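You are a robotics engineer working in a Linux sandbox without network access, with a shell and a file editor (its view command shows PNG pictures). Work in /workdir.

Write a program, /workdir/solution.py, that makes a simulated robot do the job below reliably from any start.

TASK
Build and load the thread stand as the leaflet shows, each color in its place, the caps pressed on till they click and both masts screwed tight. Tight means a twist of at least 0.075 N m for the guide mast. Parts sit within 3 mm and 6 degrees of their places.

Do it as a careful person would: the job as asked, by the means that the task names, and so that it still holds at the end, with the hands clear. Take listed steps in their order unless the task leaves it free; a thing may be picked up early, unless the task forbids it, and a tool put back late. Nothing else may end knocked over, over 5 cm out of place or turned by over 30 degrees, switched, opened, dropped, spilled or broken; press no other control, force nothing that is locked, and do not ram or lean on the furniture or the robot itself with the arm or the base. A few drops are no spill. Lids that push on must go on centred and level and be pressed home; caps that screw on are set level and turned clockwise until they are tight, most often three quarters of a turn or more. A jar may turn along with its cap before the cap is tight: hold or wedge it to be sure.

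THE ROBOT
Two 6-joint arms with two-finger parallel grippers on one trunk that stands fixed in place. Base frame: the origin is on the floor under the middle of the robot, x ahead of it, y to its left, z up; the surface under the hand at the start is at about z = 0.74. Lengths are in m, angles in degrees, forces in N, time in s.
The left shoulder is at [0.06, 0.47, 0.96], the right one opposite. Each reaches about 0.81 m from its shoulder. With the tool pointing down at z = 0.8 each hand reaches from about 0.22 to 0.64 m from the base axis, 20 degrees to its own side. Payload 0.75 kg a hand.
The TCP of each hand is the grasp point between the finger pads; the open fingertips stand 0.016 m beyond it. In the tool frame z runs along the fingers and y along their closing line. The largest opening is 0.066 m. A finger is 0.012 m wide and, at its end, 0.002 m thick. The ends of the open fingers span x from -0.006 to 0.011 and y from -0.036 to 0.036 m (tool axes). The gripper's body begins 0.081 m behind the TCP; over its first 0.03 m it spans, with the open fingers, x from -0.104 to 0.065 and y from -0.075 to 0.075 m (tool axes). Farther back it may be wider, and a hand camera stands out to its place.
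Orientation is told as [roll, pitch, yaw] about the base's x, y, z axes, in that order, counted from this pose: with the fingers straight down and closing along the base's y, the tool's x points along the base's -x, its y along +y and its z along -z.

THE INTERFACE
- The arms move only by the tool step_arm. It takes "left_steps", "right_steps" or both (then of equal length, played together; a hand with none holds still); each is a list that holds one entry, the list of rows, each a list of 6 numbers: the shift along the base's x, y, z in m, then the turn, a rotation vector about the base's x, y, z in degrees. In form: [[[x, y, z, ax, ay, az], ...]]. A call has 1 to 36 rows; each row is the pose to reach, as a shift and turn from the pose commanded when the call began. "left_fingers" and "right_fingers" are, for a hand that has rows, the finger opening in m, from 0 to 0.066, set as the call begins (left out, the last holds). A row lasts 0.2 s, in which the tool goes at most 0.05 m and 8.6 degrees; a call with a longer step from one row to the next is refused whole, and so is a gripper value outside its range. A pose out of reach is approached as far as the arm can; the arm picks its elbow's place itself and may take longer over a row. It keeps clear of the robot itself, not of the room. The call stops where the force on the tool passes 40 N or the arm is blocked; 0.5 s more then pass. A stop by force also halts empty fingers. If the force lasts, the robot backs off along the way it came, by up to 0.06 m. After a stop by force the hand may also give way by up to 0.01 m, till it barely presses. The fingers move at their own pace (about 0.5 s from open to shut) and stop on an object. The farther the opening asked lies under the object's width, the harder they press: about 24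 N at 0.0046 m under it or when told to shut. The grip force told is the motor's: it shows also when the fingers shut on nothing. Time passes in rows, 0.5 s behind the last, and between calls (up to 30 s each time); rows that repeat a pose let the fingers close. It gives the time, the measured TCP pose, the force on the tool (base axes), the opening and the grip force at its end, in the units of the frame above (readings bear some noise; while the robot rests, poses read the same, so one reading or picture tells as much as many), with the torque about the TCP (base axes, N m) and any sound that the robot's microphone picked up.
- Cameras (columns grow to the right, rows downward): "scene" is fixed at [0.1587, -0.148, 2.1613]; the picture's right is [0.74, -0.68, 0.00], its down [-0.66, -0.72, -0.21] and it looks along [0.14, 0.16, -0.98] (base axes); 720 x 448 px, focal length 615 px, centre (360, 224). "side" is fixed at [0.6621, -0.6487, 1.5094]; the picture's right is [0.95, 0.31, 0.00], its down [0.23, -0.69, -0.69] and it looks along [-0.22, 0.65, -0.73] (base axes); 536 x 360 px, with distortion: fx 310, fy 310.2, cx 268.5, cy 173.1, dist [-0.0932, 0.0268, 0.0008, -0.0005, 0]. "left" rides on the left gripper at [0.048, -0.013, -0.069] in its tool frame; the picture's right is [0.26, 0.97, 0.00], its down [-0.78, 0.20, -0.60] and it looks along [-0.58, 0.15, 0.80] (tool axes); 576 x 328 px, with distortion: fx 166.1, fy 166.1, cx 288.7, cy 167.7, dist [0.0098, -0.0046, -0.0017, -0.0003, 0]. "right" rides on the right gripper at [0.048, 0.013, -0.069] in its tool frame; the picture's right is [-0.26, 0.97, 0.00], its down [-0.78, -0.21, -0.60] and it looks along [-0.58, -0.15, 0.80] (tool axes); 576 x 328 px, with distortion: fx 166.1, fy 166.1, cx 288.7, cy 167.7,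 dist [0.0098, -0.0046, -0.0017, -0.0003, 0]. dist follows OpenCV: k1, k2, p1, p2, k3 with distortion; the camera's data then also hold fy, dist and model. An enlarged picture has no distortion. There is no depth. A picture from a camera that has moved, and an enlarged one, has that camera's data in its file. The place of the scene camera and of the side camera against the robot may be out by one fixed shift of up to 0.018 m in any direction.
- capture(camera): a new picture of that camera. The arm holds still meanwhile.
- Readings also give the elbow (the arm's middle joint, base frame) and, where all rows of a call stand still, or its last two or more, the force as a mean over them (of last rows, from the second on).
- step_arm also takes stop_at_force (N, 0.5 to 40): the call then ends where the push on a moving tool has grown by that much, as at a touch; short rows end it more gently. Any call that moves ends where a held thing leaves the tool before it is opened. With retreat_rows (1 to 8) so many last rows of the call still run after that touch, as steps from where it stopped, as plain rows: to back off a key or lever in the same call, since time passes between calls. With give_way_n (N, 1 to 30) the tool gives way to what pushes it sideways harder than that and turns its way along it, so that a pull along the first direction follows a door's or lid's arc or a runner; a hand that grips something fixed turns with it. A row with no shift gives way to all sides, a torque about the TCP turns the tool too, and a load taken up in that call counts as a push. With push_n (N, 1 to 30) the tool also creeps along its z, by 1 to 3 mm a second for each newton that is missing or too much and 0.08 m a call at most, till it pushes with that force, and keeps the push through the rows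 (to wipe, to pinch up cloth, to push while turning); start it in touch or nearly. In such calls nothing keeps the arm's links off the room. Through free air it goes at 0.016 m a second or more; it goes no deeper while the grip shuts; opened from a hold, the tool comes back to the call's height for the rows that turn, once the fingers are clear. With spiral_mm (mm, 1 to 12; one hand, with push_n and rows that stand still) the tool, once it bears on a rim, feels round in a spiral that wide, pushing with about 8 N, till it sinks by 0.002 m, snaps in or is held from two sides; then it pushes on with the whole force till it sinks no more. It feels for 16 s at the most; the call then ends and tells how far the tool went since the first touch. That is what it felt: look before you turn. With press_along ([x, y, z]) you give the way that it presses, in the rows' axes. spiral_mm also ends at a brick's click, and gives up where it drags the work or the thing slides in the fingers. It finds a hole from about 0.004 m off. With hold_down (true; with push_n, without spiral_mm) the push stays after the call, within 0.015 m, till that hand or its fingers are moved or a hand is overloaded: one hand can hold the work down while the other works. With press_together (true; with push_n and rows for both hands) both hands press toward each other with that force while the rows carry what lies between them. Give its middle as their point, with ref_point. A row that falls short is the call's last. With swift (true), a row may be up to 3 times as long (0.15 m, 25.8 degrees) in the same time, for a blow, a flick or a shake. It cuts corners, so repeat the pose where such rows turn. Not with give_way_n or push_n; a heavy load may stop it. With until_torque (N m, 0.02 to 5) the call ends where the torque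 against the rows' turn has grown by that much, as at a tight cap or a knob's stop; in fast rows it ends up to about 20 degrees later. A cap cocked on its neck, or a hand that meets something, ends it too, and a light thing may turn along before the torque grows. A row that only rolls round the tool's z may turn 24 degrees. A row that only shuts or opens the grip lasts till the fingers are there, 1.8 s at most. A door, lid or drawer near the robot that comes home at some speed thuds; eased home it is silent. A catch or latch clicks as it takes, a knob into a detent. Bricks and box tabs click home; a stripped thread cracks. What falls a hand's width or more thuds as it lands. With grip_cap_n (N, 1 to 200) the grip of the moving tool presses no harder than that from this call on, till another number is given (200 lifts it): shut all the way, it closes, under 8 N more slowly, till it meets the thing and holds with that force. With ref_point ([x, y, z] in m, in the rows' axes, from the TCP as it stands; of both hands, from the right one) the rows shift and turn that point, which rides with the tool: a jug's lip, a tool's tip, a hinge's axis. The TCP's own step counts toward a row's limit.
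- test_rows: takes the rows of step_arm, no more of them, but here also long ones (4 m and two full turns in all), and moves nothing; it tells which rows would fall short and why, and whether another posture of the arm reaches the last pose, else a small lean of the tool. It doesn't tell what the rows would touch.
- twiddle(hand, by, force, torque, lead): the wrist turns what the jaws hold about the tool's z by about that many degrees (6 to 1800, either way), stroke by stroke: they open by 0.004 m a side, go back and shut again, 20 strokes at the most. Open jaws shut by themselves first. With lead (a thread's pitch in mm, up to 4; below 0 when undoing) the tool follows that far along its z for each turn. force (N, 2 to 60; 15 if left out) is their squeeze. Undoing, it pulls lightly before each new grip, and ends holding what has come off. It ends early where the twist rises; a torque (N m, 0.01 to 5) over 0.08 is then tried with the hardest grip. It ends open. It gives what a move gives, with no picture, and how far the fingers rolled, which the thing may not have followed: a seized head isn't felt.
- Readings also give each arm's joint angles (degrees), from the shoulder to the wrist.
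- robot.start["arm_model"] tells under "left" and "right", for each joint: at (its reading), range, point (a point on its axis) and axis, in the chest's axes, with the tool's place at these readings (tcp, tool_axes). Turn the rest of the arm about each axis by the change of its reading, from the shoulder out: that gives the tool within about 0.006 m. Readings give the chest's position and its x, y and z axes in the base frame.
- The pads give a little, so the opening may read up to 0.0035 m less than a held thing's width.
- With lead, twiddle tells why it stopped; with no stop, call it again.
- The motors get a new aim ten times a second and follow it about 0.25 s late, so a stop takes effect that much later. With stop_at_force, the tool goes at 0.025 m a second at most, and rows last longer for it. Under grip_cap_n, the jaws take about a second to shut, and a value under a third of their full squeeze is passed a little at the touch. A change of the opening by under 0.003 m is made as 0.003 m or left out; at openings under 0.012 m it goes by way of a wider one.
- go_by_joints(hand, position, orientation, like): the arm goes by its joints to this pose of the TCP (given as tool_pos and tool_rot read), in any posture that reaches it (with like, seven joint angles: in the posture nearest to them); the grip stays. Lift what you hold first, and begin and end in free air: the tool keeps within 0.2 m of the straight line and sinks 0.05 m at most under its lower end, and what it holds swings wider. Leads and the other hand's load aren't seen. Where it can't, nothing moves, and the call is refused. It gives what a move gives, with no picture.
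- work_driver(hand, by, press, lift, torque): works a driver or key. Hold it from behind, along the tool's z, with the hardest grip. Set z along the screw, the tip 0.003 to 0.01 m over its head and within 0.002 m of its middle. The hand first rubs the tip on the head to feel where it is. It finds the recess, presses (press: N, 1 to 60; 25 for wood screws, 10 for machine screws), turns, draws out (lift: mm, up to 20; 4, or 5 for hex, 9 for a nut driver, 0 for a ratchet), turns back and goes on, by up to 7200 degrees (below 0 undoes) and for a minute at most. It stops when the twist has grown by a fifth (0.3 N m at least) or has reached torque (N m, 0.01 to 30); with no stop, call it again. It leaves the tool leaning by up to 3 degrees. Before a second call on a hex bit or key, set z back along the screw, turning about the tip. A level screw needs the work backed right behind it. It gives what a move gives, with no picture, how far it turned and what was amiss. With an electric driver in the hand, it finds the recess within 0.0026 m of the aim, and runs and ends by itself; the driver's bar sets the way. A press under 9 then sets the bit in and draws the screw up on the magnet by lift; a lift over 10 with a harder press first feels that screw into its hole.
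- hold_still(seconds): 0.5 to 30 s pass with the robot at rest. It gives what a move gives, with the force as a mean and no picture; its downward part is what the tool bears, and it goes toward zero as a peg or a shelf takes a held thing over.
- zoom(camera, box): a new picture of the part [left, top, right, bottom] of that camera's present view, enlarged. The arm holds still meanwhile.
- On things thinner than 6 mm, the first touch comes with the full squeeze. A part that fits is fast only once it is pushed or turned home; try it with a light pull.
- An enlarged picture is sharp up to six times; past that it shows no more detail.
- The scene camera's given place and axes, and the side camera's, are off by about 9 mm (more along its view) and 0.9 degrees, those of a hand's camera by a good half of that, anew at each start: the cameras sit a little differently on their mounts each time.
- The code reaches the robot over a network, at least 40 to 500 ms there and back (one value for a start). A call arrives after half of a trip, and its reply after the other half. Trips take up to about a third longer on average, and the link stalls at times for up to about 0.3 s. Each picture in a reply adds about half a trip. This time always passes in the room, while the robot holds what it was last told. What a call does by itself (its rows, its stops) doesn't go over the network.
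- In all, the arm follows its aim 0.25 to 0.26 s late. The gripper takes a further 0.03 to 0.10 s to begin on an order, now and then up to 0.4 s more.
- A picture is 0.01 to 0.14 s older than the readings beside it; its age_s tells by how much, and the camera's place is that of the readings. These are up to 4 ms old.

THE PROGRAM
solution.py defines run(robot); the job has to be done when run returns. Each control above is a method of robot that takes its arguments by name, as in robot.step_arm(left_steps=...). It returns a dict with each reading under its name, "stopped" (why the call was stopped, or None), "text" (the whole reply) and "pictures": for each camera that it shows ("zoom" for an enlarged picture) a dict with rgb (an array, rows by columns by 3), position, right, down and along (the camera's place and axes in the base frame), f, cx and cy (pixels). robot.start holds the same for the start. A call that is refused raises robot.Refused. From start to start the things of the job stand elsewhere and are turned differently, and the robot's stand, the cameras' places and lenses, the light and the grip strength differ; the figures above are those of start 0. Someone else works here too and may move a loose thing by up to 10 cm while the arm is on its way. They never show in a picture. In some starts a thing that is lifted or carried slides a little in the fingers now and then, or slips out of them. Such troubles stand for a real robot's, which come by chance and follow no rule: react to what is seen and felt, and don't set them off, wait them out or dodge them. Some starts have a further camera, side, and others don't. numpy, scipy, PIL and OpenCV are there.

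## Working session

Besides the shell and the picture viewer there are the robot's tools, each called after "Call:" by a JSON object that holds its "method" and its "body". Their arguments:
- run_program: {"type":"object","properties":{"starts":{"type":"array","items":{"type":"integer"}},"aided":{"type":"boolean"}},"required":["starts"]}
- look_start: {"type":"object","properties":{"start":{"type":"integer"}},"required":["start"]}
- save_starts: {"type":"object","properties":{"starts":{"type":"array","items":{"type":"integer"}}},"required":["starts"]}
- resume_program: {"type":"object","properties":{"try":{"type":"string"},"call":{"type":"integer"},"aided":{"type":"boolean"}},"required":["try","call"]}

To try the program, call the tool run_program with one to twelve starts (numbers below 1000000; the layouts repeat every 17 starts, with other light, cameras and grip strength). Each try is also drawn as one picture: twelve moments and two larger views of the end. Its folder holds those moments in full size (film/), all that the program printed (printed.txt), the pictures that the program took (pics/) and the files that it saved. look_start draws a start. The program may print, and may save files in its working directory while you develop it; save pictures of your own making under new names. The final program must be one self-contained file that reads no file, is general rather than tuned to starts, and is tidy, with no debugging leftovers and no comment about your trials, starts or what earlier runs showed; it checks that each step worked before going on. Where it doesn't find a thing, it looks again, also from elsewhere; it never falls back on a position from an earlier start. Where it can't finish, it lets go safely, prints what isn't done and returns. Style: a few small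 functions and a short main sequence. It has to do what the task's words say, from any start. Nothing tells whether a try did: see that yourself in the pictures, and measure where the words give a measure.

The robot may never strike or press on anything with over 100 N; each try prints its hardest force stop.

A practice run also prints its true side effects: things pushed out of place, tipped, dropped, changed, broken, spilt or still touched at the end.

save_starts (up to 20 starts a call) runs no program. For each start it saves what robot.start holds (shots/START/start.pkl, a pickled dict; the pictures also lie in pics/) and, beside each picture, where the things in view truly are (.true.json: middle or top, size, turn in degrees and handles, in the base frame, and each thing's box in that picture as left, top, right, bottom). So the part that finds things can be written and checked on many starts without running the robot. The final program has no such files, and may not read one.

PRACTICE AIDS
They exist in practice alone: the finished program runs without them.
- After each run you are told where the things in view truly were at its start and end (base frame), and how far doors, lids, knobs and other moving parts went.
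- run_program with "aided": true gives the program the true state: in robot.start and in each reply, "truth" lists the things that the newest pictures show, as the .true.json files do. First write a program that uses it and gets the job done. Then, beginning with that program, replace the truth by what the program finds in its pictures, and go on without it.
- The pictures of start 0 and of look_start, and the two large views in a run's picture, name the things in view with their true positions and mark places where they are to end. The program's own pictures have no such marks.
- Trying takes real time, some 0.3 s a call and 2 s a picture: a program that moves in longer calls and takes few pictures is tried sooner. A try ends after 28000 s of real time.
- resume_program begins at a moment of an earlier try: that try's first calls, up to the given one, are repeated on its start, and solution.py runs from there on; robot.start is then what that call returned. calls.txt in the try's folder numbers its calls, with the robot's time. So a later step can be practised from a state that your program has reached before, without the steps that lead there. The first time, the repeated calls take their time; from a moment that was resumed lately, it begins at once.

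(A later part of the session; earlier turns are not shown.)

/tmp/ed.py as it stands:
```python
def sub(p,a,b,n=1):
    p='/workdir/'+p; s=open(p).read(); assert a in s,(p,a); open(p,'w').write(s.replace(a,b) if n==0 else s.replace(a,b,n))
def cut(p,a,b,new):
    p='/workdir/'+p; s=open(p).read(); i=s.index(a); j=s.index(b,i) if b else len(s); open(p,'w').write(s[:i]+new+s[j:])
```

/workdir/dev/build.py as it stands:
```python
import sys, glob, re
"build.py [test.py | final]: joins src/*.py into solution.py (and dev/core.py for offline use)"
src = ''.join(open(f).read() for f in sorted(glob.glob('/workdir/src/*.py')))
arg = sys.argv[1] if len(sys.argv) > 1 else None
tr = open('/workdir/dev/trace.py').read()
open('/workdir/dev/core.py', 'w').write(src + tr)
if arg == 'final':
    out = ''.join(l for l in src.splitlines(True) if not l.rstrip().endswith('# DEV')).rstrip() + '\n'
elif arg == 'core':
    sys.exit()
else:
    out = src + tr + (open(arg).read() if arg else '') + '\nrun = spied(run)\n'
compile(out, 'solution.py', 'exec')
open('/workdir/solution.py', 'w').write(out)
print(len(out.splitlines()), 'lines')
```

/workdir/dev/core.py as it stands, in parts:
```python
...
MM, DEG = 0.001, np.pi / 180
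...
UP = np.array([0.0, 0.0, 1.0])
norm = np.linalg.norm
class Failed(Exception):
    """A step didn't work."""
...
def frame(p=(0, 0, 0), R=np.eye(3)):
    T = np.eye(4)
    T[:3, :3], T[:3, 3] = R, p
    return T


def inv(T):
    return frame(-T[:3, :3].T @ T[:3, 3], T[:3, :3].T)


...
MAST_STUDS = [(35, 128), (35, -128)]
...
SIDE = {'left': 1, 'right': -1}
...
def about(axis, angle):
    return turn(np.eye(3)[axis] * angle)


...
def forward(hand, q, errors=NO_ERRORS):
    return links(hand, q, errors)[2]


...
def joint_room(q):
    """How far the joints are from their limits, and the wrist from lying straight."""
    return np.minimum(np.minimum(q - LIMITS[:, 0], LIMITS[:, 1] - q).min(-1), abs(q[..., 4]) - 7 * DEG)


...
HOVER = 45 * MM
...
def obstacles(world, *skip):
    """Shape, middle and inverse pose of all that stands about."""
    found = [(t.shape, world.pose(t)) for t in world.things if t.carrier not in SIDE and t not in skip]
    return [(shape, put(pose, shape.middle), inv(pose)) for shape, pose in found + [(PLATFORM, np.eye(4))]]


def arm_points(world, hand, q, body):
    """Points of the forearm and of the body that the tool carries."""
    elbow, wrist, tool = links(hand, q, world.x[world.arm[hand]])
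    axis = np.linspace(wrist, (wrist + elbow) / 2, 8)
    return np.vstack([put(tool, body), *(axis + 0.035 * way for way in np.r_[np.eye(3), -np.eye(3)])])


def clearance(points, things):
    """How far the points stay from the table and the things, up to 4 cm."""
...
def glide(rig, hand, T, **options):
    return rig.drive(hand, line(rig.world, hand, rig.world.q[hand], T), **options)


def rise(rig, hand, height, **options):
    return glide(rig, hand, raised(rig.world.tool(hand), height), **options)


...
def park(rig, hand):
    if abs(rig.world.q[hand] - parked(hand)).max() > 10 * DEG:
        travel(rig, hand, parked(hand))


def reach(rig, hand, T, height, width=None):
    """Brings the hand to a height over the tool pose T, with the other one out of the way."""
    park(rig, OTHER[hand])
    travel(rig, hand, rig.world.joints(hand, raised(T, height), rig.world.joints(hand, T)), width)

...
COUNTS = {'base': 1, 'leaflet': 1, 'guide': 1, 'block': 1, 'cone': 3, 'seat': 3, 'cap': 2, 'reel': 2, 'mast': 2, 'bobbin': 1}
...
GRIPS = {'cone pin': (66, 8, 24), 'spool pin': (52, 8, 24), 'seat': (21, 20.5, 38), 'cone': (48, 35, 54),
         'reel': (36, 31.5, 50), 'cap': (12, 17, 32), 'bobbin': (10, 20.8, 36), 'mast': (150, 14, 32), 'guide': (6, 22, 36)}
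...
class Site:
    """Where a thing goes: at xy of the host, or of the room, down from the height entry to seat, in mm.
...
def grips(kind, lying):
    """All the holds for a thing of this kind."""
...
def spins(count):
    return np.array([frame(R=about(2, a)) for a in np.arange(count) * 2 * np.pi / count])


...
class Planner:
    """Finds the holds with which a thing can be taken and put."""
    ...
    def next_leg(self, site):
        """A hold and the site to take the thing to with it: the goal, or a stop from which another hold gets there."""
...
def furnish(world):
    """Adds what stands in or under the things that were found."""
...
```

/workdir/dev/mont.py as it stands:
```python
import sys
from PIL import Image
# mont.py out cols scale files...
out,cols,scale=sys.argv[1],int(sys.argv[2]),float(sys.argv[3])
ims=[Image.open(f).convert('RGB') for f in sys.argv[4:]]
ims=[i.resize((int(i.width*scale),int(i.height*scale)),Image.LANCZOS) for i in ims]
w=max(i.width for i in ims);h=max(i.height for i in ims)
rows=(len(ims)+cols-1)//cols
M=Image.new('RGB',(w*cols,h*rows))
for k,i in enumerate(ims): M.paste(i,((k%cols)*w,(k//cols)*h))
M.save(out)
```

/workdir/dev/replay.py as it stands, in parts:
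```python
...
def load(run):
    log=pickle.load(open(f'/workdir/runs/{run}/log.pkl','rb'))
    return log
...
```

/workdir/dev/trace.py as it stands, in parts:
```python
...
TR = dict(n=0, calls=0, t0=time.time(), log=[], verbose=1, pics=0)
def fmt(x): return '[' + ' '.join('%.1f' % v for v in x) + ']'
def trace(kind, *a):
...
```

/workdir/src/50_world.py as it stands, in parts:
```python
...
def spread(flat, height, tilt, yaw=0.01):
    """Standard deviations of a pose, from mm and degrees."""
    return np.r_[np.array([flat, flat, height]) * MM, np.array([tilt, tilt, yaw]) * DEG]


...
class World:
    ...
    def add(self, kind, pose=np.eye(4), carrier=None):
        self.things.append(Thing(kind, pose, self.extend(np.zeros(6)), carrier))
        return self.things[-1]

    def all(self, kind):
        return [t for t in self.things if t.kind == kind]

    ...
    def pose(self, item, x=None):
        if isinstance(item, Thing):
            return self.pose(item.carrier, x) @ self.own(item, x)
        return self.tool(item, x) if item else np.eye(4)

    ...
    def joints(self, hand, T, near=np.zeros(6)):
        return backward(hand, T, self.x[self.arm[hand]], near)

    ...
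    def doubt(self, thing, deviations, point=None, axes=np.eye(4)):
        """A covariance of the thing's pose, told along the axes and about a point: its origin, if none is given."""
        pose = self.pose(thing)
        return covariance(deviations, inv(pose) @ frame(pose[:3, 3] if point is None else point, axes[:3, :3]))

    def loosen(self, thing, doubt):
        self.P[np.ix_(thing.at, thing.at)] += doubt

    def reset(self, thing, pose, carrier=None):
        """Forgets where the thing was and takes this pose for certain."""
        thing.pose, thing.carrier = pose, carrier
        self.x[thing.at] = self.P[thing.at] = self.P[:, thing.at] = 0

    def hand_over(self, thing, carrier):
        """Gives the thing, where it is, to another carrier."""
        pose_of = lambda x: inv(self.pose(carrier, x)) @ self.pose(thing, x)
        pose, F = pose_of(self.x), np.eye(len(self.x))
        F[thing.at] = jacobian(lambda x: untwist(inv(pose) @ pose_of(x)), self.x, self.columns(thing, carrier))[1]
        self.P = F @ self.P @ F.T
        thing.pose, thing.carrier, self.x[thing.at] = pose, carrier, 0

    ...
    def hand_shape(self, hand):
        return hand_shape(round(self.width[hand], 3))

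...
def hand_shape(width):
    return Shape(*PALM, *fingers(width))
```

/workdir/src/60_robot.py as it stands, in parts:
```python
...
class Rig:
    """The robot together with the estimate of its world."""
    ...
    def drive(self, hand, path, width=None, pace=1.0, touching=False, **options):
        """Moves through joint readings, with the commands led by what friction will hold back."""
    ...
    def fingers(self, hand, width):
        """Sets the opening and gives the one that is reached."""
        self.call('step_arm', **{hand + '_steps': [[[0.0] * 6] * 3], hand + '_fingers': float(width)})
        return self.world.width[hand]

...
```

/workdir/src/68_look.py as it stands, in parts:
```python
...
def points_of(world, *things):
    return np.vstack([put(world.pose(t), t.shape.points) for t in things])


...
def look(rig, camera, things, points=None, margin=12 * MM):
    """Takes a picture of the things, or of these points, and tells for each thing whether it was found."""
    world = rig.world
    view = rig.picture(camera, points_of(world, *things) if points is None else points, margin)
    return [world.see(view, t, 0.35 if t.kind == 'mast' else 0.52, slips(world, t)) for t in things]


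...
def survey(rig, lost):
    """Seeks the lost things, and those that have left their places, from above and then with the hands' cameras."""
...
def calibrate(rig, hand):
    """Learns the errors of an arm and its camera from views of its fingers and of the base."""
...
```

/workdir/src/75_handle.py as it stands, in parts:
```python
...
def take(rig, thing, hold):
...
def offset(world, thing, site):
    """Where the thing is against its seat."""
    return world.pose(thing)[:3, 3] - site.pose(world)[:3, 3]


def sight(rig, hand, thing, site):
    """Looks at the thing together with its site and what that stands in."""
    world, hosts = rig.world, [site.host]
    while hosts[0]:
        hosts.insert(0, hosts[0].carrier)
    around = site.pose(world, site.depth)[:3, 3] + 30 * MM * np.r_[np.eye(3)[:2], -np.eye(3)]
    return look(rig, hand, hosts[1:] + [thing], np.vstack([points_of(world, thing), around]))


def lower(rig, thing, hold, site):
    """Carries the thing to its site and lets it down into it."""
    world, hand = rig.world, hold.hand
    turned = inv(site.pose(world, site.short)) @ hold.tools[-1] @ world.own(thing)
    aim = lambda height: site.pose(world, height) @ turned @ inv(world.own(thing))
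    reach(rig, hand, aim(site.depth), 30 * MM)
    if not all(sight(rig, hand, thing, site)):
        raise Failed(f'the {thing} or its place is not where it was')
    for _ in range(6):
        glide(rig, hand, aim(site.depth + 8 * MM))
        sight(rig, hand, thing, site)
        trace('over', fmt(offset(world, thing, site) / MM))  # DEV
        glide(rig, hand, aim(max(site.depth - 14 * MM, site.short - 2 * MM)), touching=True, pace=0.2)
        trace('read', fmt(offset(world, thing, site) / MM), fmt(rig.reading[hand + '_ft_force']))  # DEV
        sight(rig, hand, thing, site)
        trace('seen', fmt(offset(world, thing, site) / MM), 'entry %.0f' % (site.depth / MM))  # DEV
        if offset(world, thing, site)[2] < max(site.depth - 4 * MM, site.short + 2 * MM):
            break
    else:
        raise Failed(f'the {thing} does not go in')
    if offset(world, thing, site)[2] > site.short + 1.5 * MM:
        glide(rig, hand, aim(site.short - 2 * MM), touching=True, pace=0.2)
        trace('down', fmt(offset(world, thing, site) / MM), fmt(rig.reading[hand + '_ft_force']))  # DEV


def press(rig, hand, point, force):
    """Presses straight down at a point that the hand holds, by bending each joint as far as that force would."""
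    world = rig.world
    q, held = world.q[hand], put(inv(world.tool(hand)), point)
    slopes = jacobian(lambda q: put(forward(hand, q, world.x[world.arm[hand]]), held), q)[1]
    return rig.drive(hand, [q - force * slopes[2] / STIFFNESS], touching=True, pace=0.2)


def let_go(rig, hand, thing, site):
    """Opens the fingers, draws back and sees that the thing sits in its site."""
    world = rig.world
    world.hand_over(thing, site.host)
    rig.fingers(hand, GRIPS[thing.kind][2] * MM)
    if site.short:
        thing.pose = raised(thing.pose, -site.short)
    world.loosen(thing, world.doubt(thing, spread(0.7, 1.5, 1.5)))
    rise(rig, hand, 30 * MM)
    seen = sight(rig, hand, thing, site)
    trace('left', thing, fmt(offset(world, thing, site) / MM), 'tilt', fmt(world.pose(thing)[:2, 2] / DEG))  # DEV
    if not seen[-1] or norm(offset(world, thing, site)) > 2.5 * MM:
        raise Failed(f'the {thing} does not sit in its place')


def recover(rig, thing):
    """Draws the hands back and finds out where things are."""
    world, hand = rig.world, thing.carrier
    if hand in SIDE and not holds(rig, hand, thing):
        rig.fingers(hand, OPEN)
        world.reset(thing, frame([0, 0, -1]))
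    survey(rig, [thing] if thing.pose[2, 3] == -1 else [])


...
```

Call:
{"method": "run_program", "body": {"starts": [28,22]}}

```text
start 28: the program ran to its end; ended at 208 s after 113 calls; force stops 0; side effects: none; picture: runs/021_start28/film.png
truly, at the start (base frame, m): thread stand base middle [0.478, -0.012, 0.759], turned -89.0 degrees; cone pin middle [0.434, -0.219, 0.791], turned -100.0 degrees; cone seat middle [0.313, 0.318, 0.756], turned -86.0 degrees; thread cone middle [0.409, 0.382, 0.775], turned -174.0 degrees; cone pin middle [0.425, -0.268, 0.791], turned -100.0 degrees; cone seat middle [0.356, 0.081, 0.756], turned -49.0 degrees; thread cone middle [0.437, 0.205, 0.775], turned -92.0 degrees; cone pin middle [0.416, -0.317, 0.791], turned -100.0 degrees; cone seat middle [0.356, 0.205, 0.756], turned 122.0 degrees; thread cone middle [0.501, 0.315, 0.775], turned 166.0 degrees; spool pin middle [0.38, -0.234, 0.784], turned -100.0 degrees; thread reel middle [0.626, 0.375, 0.765], turned -17.0 degrees; spool pin middle [0.371, -0.284, 0.784], turned -100.0 degrees; thread reel middle [0.588, 0.483, 0.765], turned 153.0 degrees; wound bobbin middle [0.3, -0.203, 0.746], turned -169.0 degrees; thread guide middle [0.614, 0.035, 0.756], turned -94.0 degrees
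truly, at the end (base frame, m): thread stand base middle [0.478, -0.012, 0.759], turned -89.0 degrees; cone pin middle [0.434, -0.219, 0.791], turned -100.0 degrees; cone seat middle [0.313, 0.318, 0.756], turned -86.0 degrees; thread cone middle [0.409, 0.382, 0.775], turned -174.0 degrees; cone pin middle [0.425, -0.268, 0.791], turned -100.0 degrees; cone seat middle [0.356, 0.081, 0.756], turned -49.0 degrees; thread cone middle [0.437, 0.205, 0.775], turned -92.0 degrees; cone pin middle [0.416, -0.317, 0.791], turned -100.0 degrees; cone seat middle [0.356, 0.205, 0.756], turned 122.0 degrees; thread cone middle [0.501, 0.315, 0.775], turned 166.0 degrees; spool pin middle [0.444, -0.084, 0.786], turned -102.0 degrees; thread reel middle [0.444, -0.084, 0.787], turned -42.0 degrees; spool pin middle [0.371, -0.284, 0.784], turned -100.0 degrees; thread reel middle [0.588, 0.483, 0.765], turned 153.0 degrees; wound bobbin middle [0.443, -0.013, 0.768], turned 121.0 degrees; thread guide middle [0.614, 0.035, 0.756], turned -94.0 degrees
press [-2.1 0.2 0.1] [4.6 5.3 8.8] [-0.04 -0.07  0.01]
press [-2.7 0.2 -0.3] [4.7 4.1 10.9] [-0.13  0.05  0.02]
press [-2.9 0.4 -0.7] [5.9 5.3 11.7] [-0.26  0.1   0.07]
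press [-2.3 -0.5 -1.2] [7.0 5.3 12.5] [-0.32  0.17  0.08]
press [-2.0 -0.5 -1.1] [2.1 1.1 10.8] [ 0.04 -0.26  0.  ]
press [-1.4 -0.7 -1.3] [1.2 0.4 13.4] [-0.09 -0.07  0.  ]
relaxed [-1.5 -0.6 -0.4] [-3.4 -5.1 7.9]
real time 217 s, cpu 50 s, calls 113

start 22: the program ran to its end; ended at 380 s after 241 calls; force stops 0; side effects: ts cap is still touched; picture: runs/021_start22/film.png
truly, at the start (base frame, m): thread stand base middle [0.47, -0.112, 0.759], turned -90.0 degrees; cone pin middle [0.49, -0.344, 0.791], turned -92.0 degrees; cone seat middle [0.389, 0.142, 0.756], turned -122.0 degrees; thread cone middle [0.651, 0.109, 0.775], turned 107.0 degrees; cone pin middle [0.489, -0.394, 0.791], turned -92.0 degrees; cone seat middle [0.351, 0.22, 0.756], turned 94.0 degrees; thread cone middle [0.499, 0.18, 0.775], turned 117.0 degrees; cone pin middle [0.487, -0.444, 0.791], turned -92.0 degrees; cone seat middle [0.565, 0.304, 0.756], turned 52.0 degrees; thread cone middle [0.467, 0.095, 0.775], turned 151.0 degrees; spool pin middle [0.44, -0.367, 0.784], turned -92.0 degrees; thread reel middle [0.312, 0.357, 0.765], turned 6.0 degrees; spool pin middle [0.438, -0.417, 0.784], turned -92.0 degrees; thread reel middle [0.615, 0.206, 0.765], turned 52.0 degrees; wound bobbin middle [0.686, -0.35, 0.746], turned 55.0 degrees; thread guide middle [0.616, -0.084, 0.756], turned -105.0 degrees
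truly, at the end (base frame, m): thread stand base middle [0.47, -0.112, 0.759], turned -90.0 degrees; cone pin middle [0.49, -0.344, 0.791], turned -92.0 degrees; cone seat middle [0.389, 0.142, 0.756], turned -122.0 degrees; thread cone middle [0.651, 0.109, 0.775], turned 107.0 degrees; cone pin middle [0.488, -0.394, 0.791], turned -92.0 degrees; cone seat middle [0.351, 0.22, 0.756], turned 94.0 degrees; thread cone middle [0.499, 0.18, 0.775], turned 117.0 degrees; cone pin middle [0.487, -0.444, 0.791], turned -92.0 degrees; cone seat middle [0.565, 0.304, 0.756], turned 52.0 degrees; thread cone middle [0.467, 0.095, 0.775], turned 151.0 degrees; spool pin middle [0.435, -0.182, 0.786], turned -77.0 degrees; thread reel middle [0.312, 0.357, 0.765], turned 6.0 degrees; spool pin middle [0.437, -0.417, 0.784], turned -92.0 degrees; thread reel middle [0.436, -0.182, 0.787], turned 13.0 degrees; wound bobbin middle [0.686, -0.35, 0.746], turned 55.0 degrees; thread guide middle [0.616, -0.084, 0.756], turned -105.0 degrees
EXC Failed('the cap or its place is not where it was')
Trying again, as the spool pin does not sit in its place.
Trying again, as the spool pin does not sit in its place.
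Trying again, as the spool pin does not sit in its place.
Trying again, as the reel does not sit in its place.
Trying again, as the cap or its place is not where it was.
Trying again, as the cap or its place is not where it was.
Trying again, as the cap or its place is not where it was.
Trying again, as the cap or its place is not where it was.
Trying again, as the cap or its place is not where it was.
<run_path>.Failed: the cap or its place is not where it was
real time 414 s, cpu 92 s, calls 241
```

```bash
cd /workdir; grep -n "TEXT" runs/021_start2*/trace.txt | cut -c1-200; echo; grep -v drive runs/021_start22/trace.txt | awk '/== leg/{p=1} p' | cut -c1-110 | head -48; echo ...;  grep -v drive runs/021_start22/trace.txt | grep -A14 -m1 "leg cap" | cut -c1-110;  grep  -A40 -m1 "leg cap.*held" runs/021_start28/trace.txt | grep -v "see.*base\|see.*pin" | cut -c1-150
```

```text
runs/021_start28/trace.txt:155:#85 TEXT ['heard: snap']

#26 == leg spool pin right cost 0.7 goal  t64
   see 26 #29 r spool_pin n118 sh 0.87 sur 1.7 d[0.8 -0.2 -3.8] r[-0.1 -0.2 0.0]
   see 27 #31 r spool_pin n115 sh 0.89 sur 0.5 d[0.3 -0.1 -0.9] r[0.0 0.3 -0.0]
#32 at [0.5 1.5 0.3]
#33 grip spool pin 6.7
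   see 28 #35 r spool_pin n134 sh 0.73 sur 1.0 d[0.1 -0.5 -0.5] r[-0.2 0.7 0.2]
#35 == leg spool pin right cost 0.4 goal held t82
   see 29 #37 r base n175 sh 0.84 sur 1.1 d[-0.4 -0.8 0.9] r[-0.0 -0.1 0.0]
   see 30 #37 r spool_pin n100 sh 0.71 sur 0.9 d[0.4 -0.0 -0.5] r[0.1 0.3 -1.3]
   see 31 #39 r base n135 sh 0.89 sur 1.0 d[-0.4 -0.2 0.6] r[-0.0 -0.0 -0.0]
   see 32 #39 r spool_pin n106 sh 0.71 sur 0.6 d[0.2 0.0 -0.2] r[0.1 0.0 -0.7]
#39 over [-0.4 -0.1 21.4]
#40 read [0.1 0.4 -0.9] [1.3 1.4 3.4]
   see 33 #41 r base n105 sh 0.94 sur 1.3 d[-0.2 -0.4 0.6] r[-0.1 -0.1 -0.0]
   see 34 #41 r spool_pin n88 sh 0.68 sur 0.4 d[0.5 0.0 -0.2] r[0.0 -0.2 -0.2]
#41 seen [0.7 -0.2 -1.5] entry 13
   see 35 #44 r base n143 sh 0.85 sur 0.4 d[-0.2 -0.2 -0.0] r[0.1 0.0 0.0]
   see 36 #44 r spool_pin n96 sh 0.87 sur 0.9 d[0.4 0.4 -1.4] r[0.4 0.5 0.0]
#44 left spool pin [0.8 0.4 -2.6] tilt [0.6 -0.0]
Trying again, as the spool pin does not sit in its place.
   see 37 #54 s base n365 sh 0.70 sur 1.8 d[-0.7 0.7 5.0] r[0.1 -0.2 0.0]
   see 38 #54 s leaflet n204 sh 0.69 sur 0.9 d[1.8 -0.4 -2.7] r[0.0 -0.0 -0.0]
   see 39 #54 s guide n216 sh 0.93 sur 0.1 d[-0.1 0.0 0.4] r[-0.0 -0.0 0.0]
   see 40 #54 s block n145 sh 0.85 sur 0.7 d[0.1 -0.7 -2.0] r[-0.0 0.1 0.1]
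   see 41 #54 s cone n128 sh 0.61 sur 1.9 d[0.4 0.2 3.0] r[0.2 -0.2 0.6]
   see 42 #54 s cone n124 sh 0.74 sur 0.6 d[-1.3 -0.4 -1.6] r[-0.0 -0.1 0.0]
   see 43 #54 s cone n129 sh 0.82 sur 0.9 d[-0.4 -0.2 -2.6] r[-0.0 0.1 -0.1]
   see 44 #54 s seat n91 sh 0.83 sur 0.4 d[-0.3 -0.4 -1.3] r[0.0 0.0 0.0]
   see 45 #54 s seat n99 sh 0.88 sur 0.2 d[-0.0 -0.1 -0.4] r[-0.0 -0.0 -0.0]
   see 46 #54 s seat n97 sh 0.93 sur 0.2 d[-0.0 -0.0 -0.1] r[-0.0 -0.0 -0.0]
   see 47 #54 s cap n77 sh 0.87 sur 0.1 d[0.0 -0.1 0.1] r[-0.0 0.0 0.0]
   see 48 #54 s cap n76 sh 0.83 sur 0.2 d[-0.0 0.3 -0.7] r[-0.0 0.0 0.0]
   see 49 #54 s reel n99 sh 0.86 sur 0.7 d[0.1 0.6 1.9] r[0.0 -0.1 0.3]
   see 50 #54 s reel n102 sh 0.81 sur 0.3 d[0.3 0.1 0.8] r[-0.0 -0.0 1.5]
   see 51 #54 s mast n131 sh 0.49 sur 0.6 d[2.1 -0.3 -0.7] r[0.0 -0.0 0.0]
   see 52 #54 s mast n141 sh 0.62 sur 0.4 d[-0.1 0.1 -0.7] r[0.0 -0.1 0.0]
   see 53 #54 s bobbin n60 sh 0.74 sur 0.2 d[0.2 -0.1 0.4] r[-0.0 -0.0 3.0]
#54 == leg spool pin right cost 0.5 goal  t100
   see 54 #56 r spool_pin n132 sh 0.88 sur 0.5 d[-0.3 0.0 0.8] r[-0.0 -0.3 -0.0]
   see 55 #58 r spool_pin n125 sh 0.90 sur 0.3 d[-0.1 0.1 0.4] r[-0.0 -0.3 -0.0]
#59 at [0.3 -0.4 -0.8]
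#60 grip spool pin 6.7
   see 56 #62 r spool_pin n135 sh 0.74 sur 1.0 d[1.6 -0.1 0.4] r[0.2 -1.3 0.0]
#62 == leg spool pin right cost 0.4 goal held t120
   see 57 #64 r base n176 sh 0.85 sur 0.3 d[-0.4 -0.3 -0.2] r[-0.0 0.0 -0.0]
   see 58 #64 r spool_pin n107 sh 0.69 sur 0.4 d[0.2 0.0 -0.2] r[0.1 0.1 2.1]
   see 59 #66 r base n134 sh 0.89 sur 0.8 d[-0.1 -0.1 0.5] r[-0.0 0.0 -0.0]
   see 60 #66 r spool_pin n107 sh 0.72 sur 0.4 d[0.2 -0.0 -0.1] r[0.0 0.0 0.8]
...
#171 == leg cap right cost 1.4 goal  t278
   see 160 #173 r cap n288 sh 0.84 sur 1.3 d[-0.4 0.4 -0.9] r[-0.0 0.2 -0.2]
   see 161 #175 r cap n312 sh 0.83 sur 0.6 d[-0.2 0.1 -0.3] r[0.0 0.0 -0.2]
#176 at [-0.1 1.9 -1.7]
#177 grip cap 15.7
   see 162 #179 r cap n261 sh 0.84 sur 0.3 d[-0.3 -0.2 -0.5] r[0.1 0.1 0.2]
#179 == leg cap right cost 0.9 goal held t293
   see 163 #181 r base n147 sh 0.78 sur 0.3 d[-0.2 -0.0 0.1] r[0.0 0.0 0.0]
   see 164 #181 r spool_pin n0 sh 0.00 sur 0.0 d[0.0 0.0 0.0] r[0.0 0.0 0.0]
   see 165 #181 r cap n219 sh 0.80 sur 0.1 d[-0.0 -0.0 -0.1] r[0.0 -0.1 0.0]
Trying again, as the cap or its place is not where it was.
   see 166 #191 s base n353 sh 0.70 sur 1.6 d[-0.7 0.6 4.4] r[0.0 -0.1 0.0]
   see 167 #191 s leaflet n204 sh 0.69 sur 0.8 d[1.4 -0.3 -2.3] r[0.0 -0.0 0.0]
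   see 168 #191 s guide n220 sh 0.92 sur 0.2 d[-0.2 0.0 0.7] r[-0.0 -0.0 0.0]
   see 169 #191 s block n145 sh 0.86 sur 0.7 d[0.3 -0.8 -2.1] r[-0.0 0.0 0.0]
#72 == leg cap right cost 0.5 goal held t145
   drive #73 r t150 slack [ 0.01  0.73  0.64 -0.51 -0.07  0.87] err [-0.16 -0.37  0.24 -0.71  0.18  1.07] F [4.3 3.4 3.0] w 15.8 
   see 57 #74 r cap n174 sh 0.85 sur 0.1 d[-0.0 -0.0 -0.1] r[0.0 -0.1 -0.0]
   drive #75 r t152 slack [-0.02  1.35  0.52 -0.56 -0.34  0.38] err [ 0.15  0.25  0.12 -0.76 -0.09  0.58] F [1.8 2.5 3.9] w 15.8 
   see 60 #76 r cap n197 sh 0.87 sur 0.1 d[-0.0 -0.0 -0.0] r[-0.0 0.0 -0.1]
#76 over [0.8 1.0 22.0]
   drive #77 r t154 slack [ 0.11  1.2   0.41  0.06 -0.25  0.23] err [-0.06  0.1   0.01  0.26 -0.    0.03] F [3.1 1.4 4.7] w 15.8 
#77 read [0.2 0.2 2.0] [3.1 1.4 4.7]
   see 63 #78 r cap n240 sh 0.87 sur 0.1 d[0.0 0.0 -0.0] r[0.0 -0.1 -0.1]
#78 seen [0.0 0.7 2.5] entry 11
   drive #79 r t157 slack [ 0.26  1.56  0.58 -1.31  0.9   1.61] err [ 0.09  0.46  0.18 -1.11  0.65  1.41] F [4.6 5.3 8.8] w 15.8 
press [-2.1 0.2 0.1] [4.6 5.3 8.8] [-0.04 -0.07  0.01]
   see 66 #80 r cap n245 sh 0.85 sur 0.2 d[-0.1 -0.0 -0.0] r[-0.0 -0.0 -0.2]
  seen [-2.4 -0.0 0.5]
   drive #81 r t159 slack [ 0.28  1.59  0.75 -1.02  1.03  1.4 ] err [ 0.11  0.49  0.35 -0.82  0.78  1.2 ] F [4.7 4.1 10.9] w 15.8 
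press [-2.7 0.2 -0.3] [4.7 4.1 10.9] [-0.13  0.05  0.02]
   see 69 #82 r cap n243 sh 0.87 sur 0.1 d[-0.0 -0.0 -0.0] r[-0.0 -0.0 -0.2]
  seen [-2.8 0.3 0.2]
   drive #83 r t161 slack [ 0.31  1.59  0.71 -1.03  1.14  1.3 ] err [ 0.14  0.49  0.31 -0.83  0.89  1.1 ] F [5.9 5.3 11.7] w 15.8 
press [-2.9 0.4 -0.7] [5.9 5.3 11.7] [-0.26  0.1   0.07]
   see 72 #84 r cap n243 sh 0.88 sur 0.2 d[-0.0 -0.0 -0.0] r[-0.0 0.0 -0.3]
  seen [-3.3 0.5 -0.1]
#85 TEXT ['heard: snap']
   drive #85 r t163 slack [ 0.56  1.57  0.7  -1.51  1.15  1.88] err [ 0.39  0.47  0.3  -1.31  0.9   1.68] F [7.0 5.3 12.5] w 15.8 
press [-2.3 -0.5 -1.2] [7.0 5.3 12.5] [-0.32  0.17  0.08]
   see 75 #86 r cap n233 sh 0.86 sur 0.4 d[-0.1 -0.0 0.0] r[-0.2 0.6 0.5]
  seen [-2.4 -0.4 -0.6]
```

```bash
cd /workdir; python3 - <<'EOF'
import sys; sys.path.insert(0,'/tmp')
from ed import *
cut('src/75_handle.py',"def sight(","def lower(",'''def sight(rig, hand, thing, site):
    """Looks at the thing, at its site and at what is there; tells whether the thing and the base were found."""
    world, things = rig.world, [thing]
    if site.host and site.host.carrier:
        things = [site.host.carrier, site.host] + [t for t in world.things if t.carrier is site.host and t.done] + things
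    elif site.host:
        things.insert(0, site.host)
    around = site.pose(world, site.depth)[:3, 3] + 30 * MM * np.r_[np.eye(3)[:2], -np.eye(3)]
    found = look(rig, hand, things, np.vstack([points_of(world, thing), around]))
    return found[0] and found[-1]


''')
sub('src/75_handle.py',"aim(site.depth), 30 * MM)\n    if not all(sight(rig, hand, thing, site)):","aim(site.depth), HOVER - 5 * MM)\n    if not sight(rig, hand, thing, site):")
cut('src/75_handle.py',"def let_go(","def recover(",'''def let_go(rig, hand, thing, site):
    """Opens the fingers, draws back and sees that the thing sits in its site."""
    world = rig.world
    world.hand_over(thing, site.host)
    rig.fingers(hand, GRIPS[thing.kind][2] * MM)
    if site.host:
        seated = inv(world.pose(site.host)) @ site.pose(world)
        turned = inv(seated) @ thing.pose
        world.reset(thing, frame(np.r_[site.xy, 0] * MM + site.seat * UP, about(2, np.arctan2(thing.pose[1, 0], thing.pose[0, 0]))), site.host)
    world.loosen(thing, world.doubt(thing, spread(0.3, 0.4, 1 if 'pin' in thing.kind else 0.4) if site.host else spread(1.5, 1, 1)))
    rise(rig, hand, 30 * MM)
    seen = sight(rig, hand, thing, site)
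    trace('left', thing, fmt(offset(world, thing, site) / MM), 'tilt', fmt(world.pose(thing)[:2, 2] / DEG))  # DEV
    if not seen or (site.host and (norm(offset(world, thing, site)[:2]) > 3 * MM or offset(world, thing, site)[2] > 2.5 * MM)):
        raise Failed(f'the {thing} does not sit in its place')


''')
sub('src/75_handle.py',"""        seated = inv(world.pose(site.host)) @ site.pose(world)
        turned = inv(seated) @ thing.pose
""","")
EOF
cat > dev/t_mast.py <<'EOF'
def quick(rig):
    world = rig.world
    survey(rig, [world.add(kind, frame([0, 0, -1])) for kind, count in COUNTS.items() for _ in range(count)])
    furnish(world)
def arc(world,hand,thing,site,q,way,most=150):
    axis=site.pose(world); T=forward(hand,q,world.x[world.arm[hand]]); path=[q]; things=obstacles(world,thing); body=hand_shape(.032).points
    for a in way*np.arange(5,most+1,5)*DEG:
        q=world.joints(hand,axis@frame(R=about(2,a))@inv(axis)@T,path[-1])
        if joint_room(q)<2*DEG or abs(q-path[-1]).max()>20*DEG or clearance(arm_points(world,hand,q,body),things)<8*MM: break
        path.append(q)
    return path[1:]
def report(rig,hand,thing,site,what):
    w=rig.world; r=rig.reading
    print(what,'off',fmt(offset(w,thing,site)/MM),'tilt',fmt(w.pose(thing)[:2,2]/DEG),'F',fmt(r[hand+'_ft_force']),'T',np.round(r[hand+'_torque'],2),'lag',fmt(rig.slack[hand]/DEG))
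def mast_test(rig,hand,thing,site):
    w=rig.world
    press(rig,hand,w.pose(thing)[:3,3],5); sight(rig,hand,thing,site); report(rig,hand,thing,site,'pressed')
    rig.drive(hand,[w.q[hand]])
    path=arc(w,hand,thing,site,w.q[hand],-1); print('first stroke',5*len(path))
    if path: rig.drive(hand,path,pace=.7,touching=True)
    sight(rig,hand,thing,site); report(rig,hand,thing,site,'turned')
    w.hand_over(thing,site.host); rig.fingers(hand,.032); w.loosen(thing,w.doubt(thing,spread(.5,1,1)))
    rise(rig,hand,.03); sight(rig,hand,thing,site); report(rig,hand,thing,site,'free')
    best=[]
    for h in grips('mast',False):
        for T in site.pose(w,offset(w,thing,site)[2])@spins(12):
            q=w.joints(h.hand,T@h.grip)
            if h.hand==hand and joint_room(q)>2*DEG and h.grip[2,2]<-.7:
                a=arc(w,hand,thing,site,q,1); first=a[-1] if a else q
                b=arc(w,hand,thing,site,first,-1); best.append((len(b)*5-np.arccos(-h.grip[2,2])/DEG,len(b)*5,np.arccos(-h.grip[2,2])/DEG,first))
    _,span,tilt,first=max(best,key=lambda b:b[0]); print('span',span,'tilt',tilt)
    T=forward(hand,first,w.x[w.arm[hand]]); reach(rig,hand,T,.04,.032); look(rig,hand,[site.host,thing],points_of(w,thing)); glide(rig,hand,T)
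    for k in range(10):
        rig.fingers(hand,0); path=arc(w,hand,thing,site,w.q[hand],-1,span); start=w.q[hand]
        rig.drive(hand,path,touching=True); report(rig,hand,thing,site,'stroke %d %d'%(k,5*len(path)))
        rig.fingers(hand,.032); rig.drive(hand,path[::-1]+[first]); sight(rig,hand,thing,site)
    report(rig,hand,thing,site,'end')
    rise(rig,hand,.05)
def run(robot):
    TR['verbose']=2
    rig=Rig(robot); quick(rig); w=rig.world; base=w.all('base')[0]
    calibrate(rig,'right')
    site=Site(base, MAST_STUDS[1], 35, 21, 9)
    m=max(w.all('mast'),key=lambda m:-Planner(w,m).next_leg(site)[0].cost-100*(Planner(w,m).next_leg(site)[1] is not site))
    hold,_=Planner(w,m).next_leg(site); take(rig,m,hold); hold,_=Planner(w,m).next_leg(site); lower(rig,m,hold,site)
    mast_test(rig,hold.hand,m,site)
    for hand in SIDE: park(rig, hand)
EOF
python3 dev/build.py dev/t_mast.py
```

```text
1529 lines
```

Call:
{"method": "run_program", "body": {"starts": [28,22]}}

```text
start 28: the program ran to its end; ended at 58 s after 27 calls; force stops 0; side effects: ts mast is still touched; ts mast does not stay where it was left; picture: runs/022_start28/film.png
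truly, at the start (base frame, m): thread stand base middle [0.478, -0.012, 0.759], turned -89.0 degrees; cone pin middle [0.434, -0.219, 0.791], turned -100.0 degrees; cone seat middle [0.313, 0.318, 0.756], turned -86.0 degrees; thread cone middle [0.409, 0.382, 0.775], turned -174.0 degrees; cone pin middle [0.425, -0.268, 0.791], turned -100.0 degrees; cone seat middle [0.356, 0.081, 0.756], turned -49.0 degrees; thread cone middle [0.437, 0.205, 0.775], turned -92.0 degrees; cone pin middle [0.416, -0.317, 0.791], turned -100.0 degrees; cone seat middle [0.356, 0.205, 0.756], turned 122.0 degrees; thread cone middle [0.501, 0.315, 0.775], turned 166.0 degrees; spool pin middle [0.38, -0.234, 0.784], turned -100.0 degrees; thread reel middle [0.626, 0.375, 0.765], turned -17.0 degrees; spool pin middle [0.371, -0.284, 0.784], turned -100.0 degrees; thread reel middle [0.588, 0.483, 0.765], turned 153.0 degrees; wound bobbin middle [0.3, -0.203, 0.746], turned -169.0 degrees; thread guide middle [0.614, 0.035, 0.756], turned -94.0 degrees
truly, at the end (base frame, m): thread stand base middle [0.478, -0.012, 0.759], turned -89.0 degrees; cone pin middle [0.434, -0.219, 0.791], turned -100.0 degrees; cone seat middle [0.313, 0.318, 0.756], turned -86.0 degrees; thread cone middle [0.409, 0.382, 0.775], turned -174.0 degrees; cone pin middle [0.425, -0.268, 0.791], turned -100.0 degrees; cone seat middle [0.356, 0.081, 0.756], turned -49.0 degrees; thread cone middle [0.437, 0.205, 0.775], turned -92.0 degrees; cone pin middle [0.416, -0.317, 0.791], turned -100.0 degrees; cone seat middle [0.356, 0.205, 0.756], turned 122.0 degrees; thread cone middle [0.501, 0.315, 0.775], turned 166.0 degrees; spool pin middle [0.38, -0.234, 0.784], turned -100.0 degrees; thread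 reel middle [0.626, 0.375, 0.765], turned -17.0 degrees; spool pin middle [0.371, -0.284, 0.784], turned -100.0 degrees; thread reel middle [0.588, 0.483, 0.765], turned 153.0 degrees; wound bobbin middle [0.3, -0.203, 0.746], turned -169.0 degrees; thread guide middle [0.614, 0.035, 0.756], turned -94.0 degrees
EXC Failed('the right hand was stopped: out of reach')
<run_path>.Failed: the right hand was stopped: out of reach
real time 66 s, cpu 21 s, calls 27

start 22: the program ran to its end; ended at 64 s after 28 calls; force stops 0; side effects: ts mast is still touched; picture: runs/022_start22/film.png
truly, at the start (base frame, m): thread stand base middle [0.47, -0.112, 0.759], turned -90.0 degrees; cone pin middle [0.49, -0.344, 0.791], turned -92.0 degrees; cone seat middle [0.389, 0.142, 0.756], turned -122.0 degrees; thread cone middle [0.651, 0.109, 0.775], turned 107.0 degrees; cone pin middle [0.489, -0.394, 0.791], turned -92.0 degrees; cone seat middle [0.351, 0.22, 0.756], turned 94.0 degrees; thread cone middle [0.499, 0.18, 0.775], turned 117.0 degrees; cone pin middle [0.487, -0.444, 0.791], turned -92.0 degrees; cone seat middle [0.565, 0.304, 0.756], turned 52.0 degrees; thread cone middle [0.467, 0.095, 0.775], turned 151.0 degrees; spool pin middle [0.44, -0.367, 0.784], turned -92.0 degrees; thread reel middle [0.312, 0.357, 0.765], turned 6.0 degrees; spool pin middle [0.438, -0.417, 0.784], turned -92.0 degrees; thread reel middle [0.615, 0.206, 0.765], turned 52.0 degrees; wound bobbin middle [0.686, -0.35, 0.746], turned 55.0 degrees; thread guide middle [0.616, -0.084, 0.756], turned -105.0 degrees
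truly, at the end (base frame, m): thread stand base middle [0.47, -0.112, 0.759], turned -90.0 degrees; cone pin middle [0.49, -0.344, 0.791], turned -92.0 degrees; cone seat middle [0.389, 0.142, 0.756], turned -122.0 degrees; thread cone middle [0.651, 0.109, 0.775], turned 107.0 degrees; cone pin middle [0.489, -0.394, 0.791], turned -92.0 degrees; cone seat middle [0.351, 0.22, 0.756], turned 94.0 degrees; thread cone middle [0.499, 0.18, 0.775], turned 117.0 degrees; cone pin middle [0.487, -0.444, 0.791], turned -92.0 degrees; cone seat middle [0.565, 0.304, 0.756], turned 52.0 degrees; thread cone middle [0.467, 0.095, 0.775], turned 151.0 degrees; spool pin middle [0.44, -0.367, 0.784], turned -92.0 degrees; thread reel middle [0.312, 0.357, 0.765], turned 6.0 degrees; spool pin middle [0.438, -0.417, 0.784], turned -92.0 degrees; thread reel middle [0.615, 0.206, 0.765], turned 52.0 degrees; wound bobbin middle [0.686, -0.35, 0.746], turned 55.0 degrees; thread guide middle [0.616, -0.084, 0.756], turned -105.0 degrees
EXC Failed('the mast or its place is not where it was')
<run_path>.Failed: the mast or its place is not where it was
real time 70 s, cpu 21 s, calls 28
```

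```bash
cd /workdir; for s in 28 22; do awk '/ r base/{p=1} p' runs/022_start$s/trace.txt | grep -v "^ *File\|^    [a-z~^]" | cut -c1-190 | tail -16; done; python3 - <<'EOF'
import pickle
log=pickle.load(open('runs/022_start28/log.pkl','rb'))
print(log[-1][2]['text'][-700:]); print([l[2]['right_joint angles'] for l in log[-4:] if 'right_width' in l[2]])
EOF
python3 dev/mont.py pics/m2.png 3 0.8 $(ls runs/022_start28/see_* | tail -3) $(ls runs/022_start22/see_* | tail -5 | sed 4d) runs/022_start28/film/11* runs/022_start22/film/11*
```

```text
   drive #17 r t38 slack [-0.23 -1.68  0.9   0.67 -0.61 -0.58] err [-0.06 -0.58  0.5   0.47 -0.36 -0.38] F [9.5 6.6 -1.8] w 66.1 
   see 21 #18 r base n271 sh 0.81 sur 0.4 d[-0.3 0.3 -0.4] r[-0.1 0.2 -0.0]
   drive #19 r t45 slack [-0.08  1.6   0.21  0.17  0.17 -0.33] err [ 0.09  0.5  -0.19 -0.03  0.42 -0.13] F [2.5 -1.6 5.2] w 32.0 
   see 22 #20 r mast n137 sh 0.65 sur 3.1 d[4.5 1.5 -0.3] r[-0.2 -0.2 0.2]
   drive #21 r t47 slack [-0.18  1.41  0.11 -0.08  0.18 -0.28] err [-0.35  0.31 -0.29 -0.28  0.43 -0.08] F [-0.6 -0.3 3.6] w 32.0 
   see 23 #22 r mast n137 sh 0.78 sur 0.9 d[0.7 0.4 -1.1] r[-0.1 -0.1 0.1]
   drive #23 r t49 slack [-0.24  1.18 -0.27  0.21 -0.25 -0.28] err [-0.07  0.08  0.13  0.01  0.   -0.08] F [-6.8 0.1 3.8] w 32.0 
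#23 at [-0.8 0.9 -0.9]
#24 grip mast 13.0
   drive #25 r t52 slack [-0.19 -1.07 -0.22  0.03 -0.04  0.09] err [-0.02  0.03  0.18  0.23 -0.29 -0.11] F [-0.9 -0.2 -7.1] w 13.0 
   see 24 #26 r mast n134 sh 0.70 sur 0.5 d[0.6 -0.1 1.0] r[-0.1 -0.6 -0.0]
   drive #27 r t58 slack [ 14.42  19.29   3.44  11.22 -50.41 -12.77] err [ 14.25  18.19   3.84  11.42 -50.16 -12.97] F [0.6 -1.6 2.0] w 13.0 
Traceback (most recent call last):
<run_path>.Failed: the right hand was stopped: out of reach
   drive #19 r t48 slack [-0.12  1.27 -0.72  0.18 -0.02 -0.21] err [-0.29  0.17 -0.32  0.38  0.23 -0.41] F [-7.5 -9.7 2.9] w 32.0 
   see 22 #20 r mast n138 sh 0.53 sur 2.1 d[2.6 -3.1 -2.6] r[-0.3 -0.5 -0.1]
   drive #21 r t50 slack [-0.05  1.31  0.02  0.08  0.07 -0.53] err [ 0.12  0.21 -0.38 -0.12  0.32 -0.33] F [2.7 1.9 3.9] w 32.0 
   see 23 #22 r mast n142 sh 0.57 sur 0.9 d[0.5 0.2 -0.9] r[0.0 -0.2 0.0]
   drive #23 r t52 slack [ 0.17  1.05 -0.58 -0.37 -0.39  0.03] err [-0.   -0.05 -0.18 -0.57 -0.14  0.23] F [-6.9 -9.3 3.8] w 32.0 
#23 at [-0.1 -2.1 1.0]
#24 grip mast 13.1
   drive #25 r t56 slack [ 0.16 -1.29 -0.75 -0.38 -0.16  0.39] err [-0.   -0.19 -0.35 -0.18 -0.41  0.19] F [-0.7 0.0 -7.3] w 13.1 
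   see 24 #26 r mast n137 sh 0.72 sur 0.7 d[1.4 -0.4 -0.3] r[-0.1 -0.6 -0.1]
   drive #27 r t64 slack [ 0.19  1.61 -0.41  0.27 -1.22 -0.07] err [ 0.36  0.51 -0.01  0.47 -0.97 -0.27] F [-6.7 -3.0 5.5] w 13.1 
   see 25 #28 r base n0 sh 0.00 sur 0.0 d[0.0 0.0 0.0] r[0.0 0.0 0.0]
   see 26 #28 r mast n137 sh 0.72 sur 0.4 d[0.2 0.1 0.0] r[-0.0 -0.1 -0.1]
Traceback (most recent call last):
<run_path>.Failed: the mast or its place is not where it was
angles: [90.7, -36.7, 0.0, 130.4, -0.2, 84.8, 0.4]
left_elbow: [0.0621, 0.602, 1.2361]
right_tool_pos: [0.511, -0.1822, 0.9652]
right_tool_rot: [30.3, -49.3, -4.5]
right_ft_force: [0.6, -1.6, 2.0]
right_torque: [-0.01, 0.29, 0.1]
right_width: 0.013
right_gripper_force: 29.1
right_joint angles: [32.3, 11.6, 0.0, 111.5, 31.9, 1.4, -9.0]
right_elbow: [0.16, -0.407, 1.242]
right hand out of reach, approached as far as the arm can: row 22 (row 22: the arm can't take that pose from this posture; short by 0.006 m and 2.0 degrees)
right joints allow a turn about the tool's z of: [250.0, -270.0]
chest position: [-0.0002, -0.0002, 0.9601]
chest axes: [[1.0, 0.0, 0.0], [0.0, 1.0, 0.0], [0.0, 0.0, 1.0]]
[[2.5, 27.0, 0.0, 119.8, 12.4, 47.5, 16.9], [2.4, 21.4, 0.0, 119.5, 11.4, 53.4, 18.4], [32.3, 11.6, 0.0, 111.5, 31.9, 1.4, -9.0]]
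```

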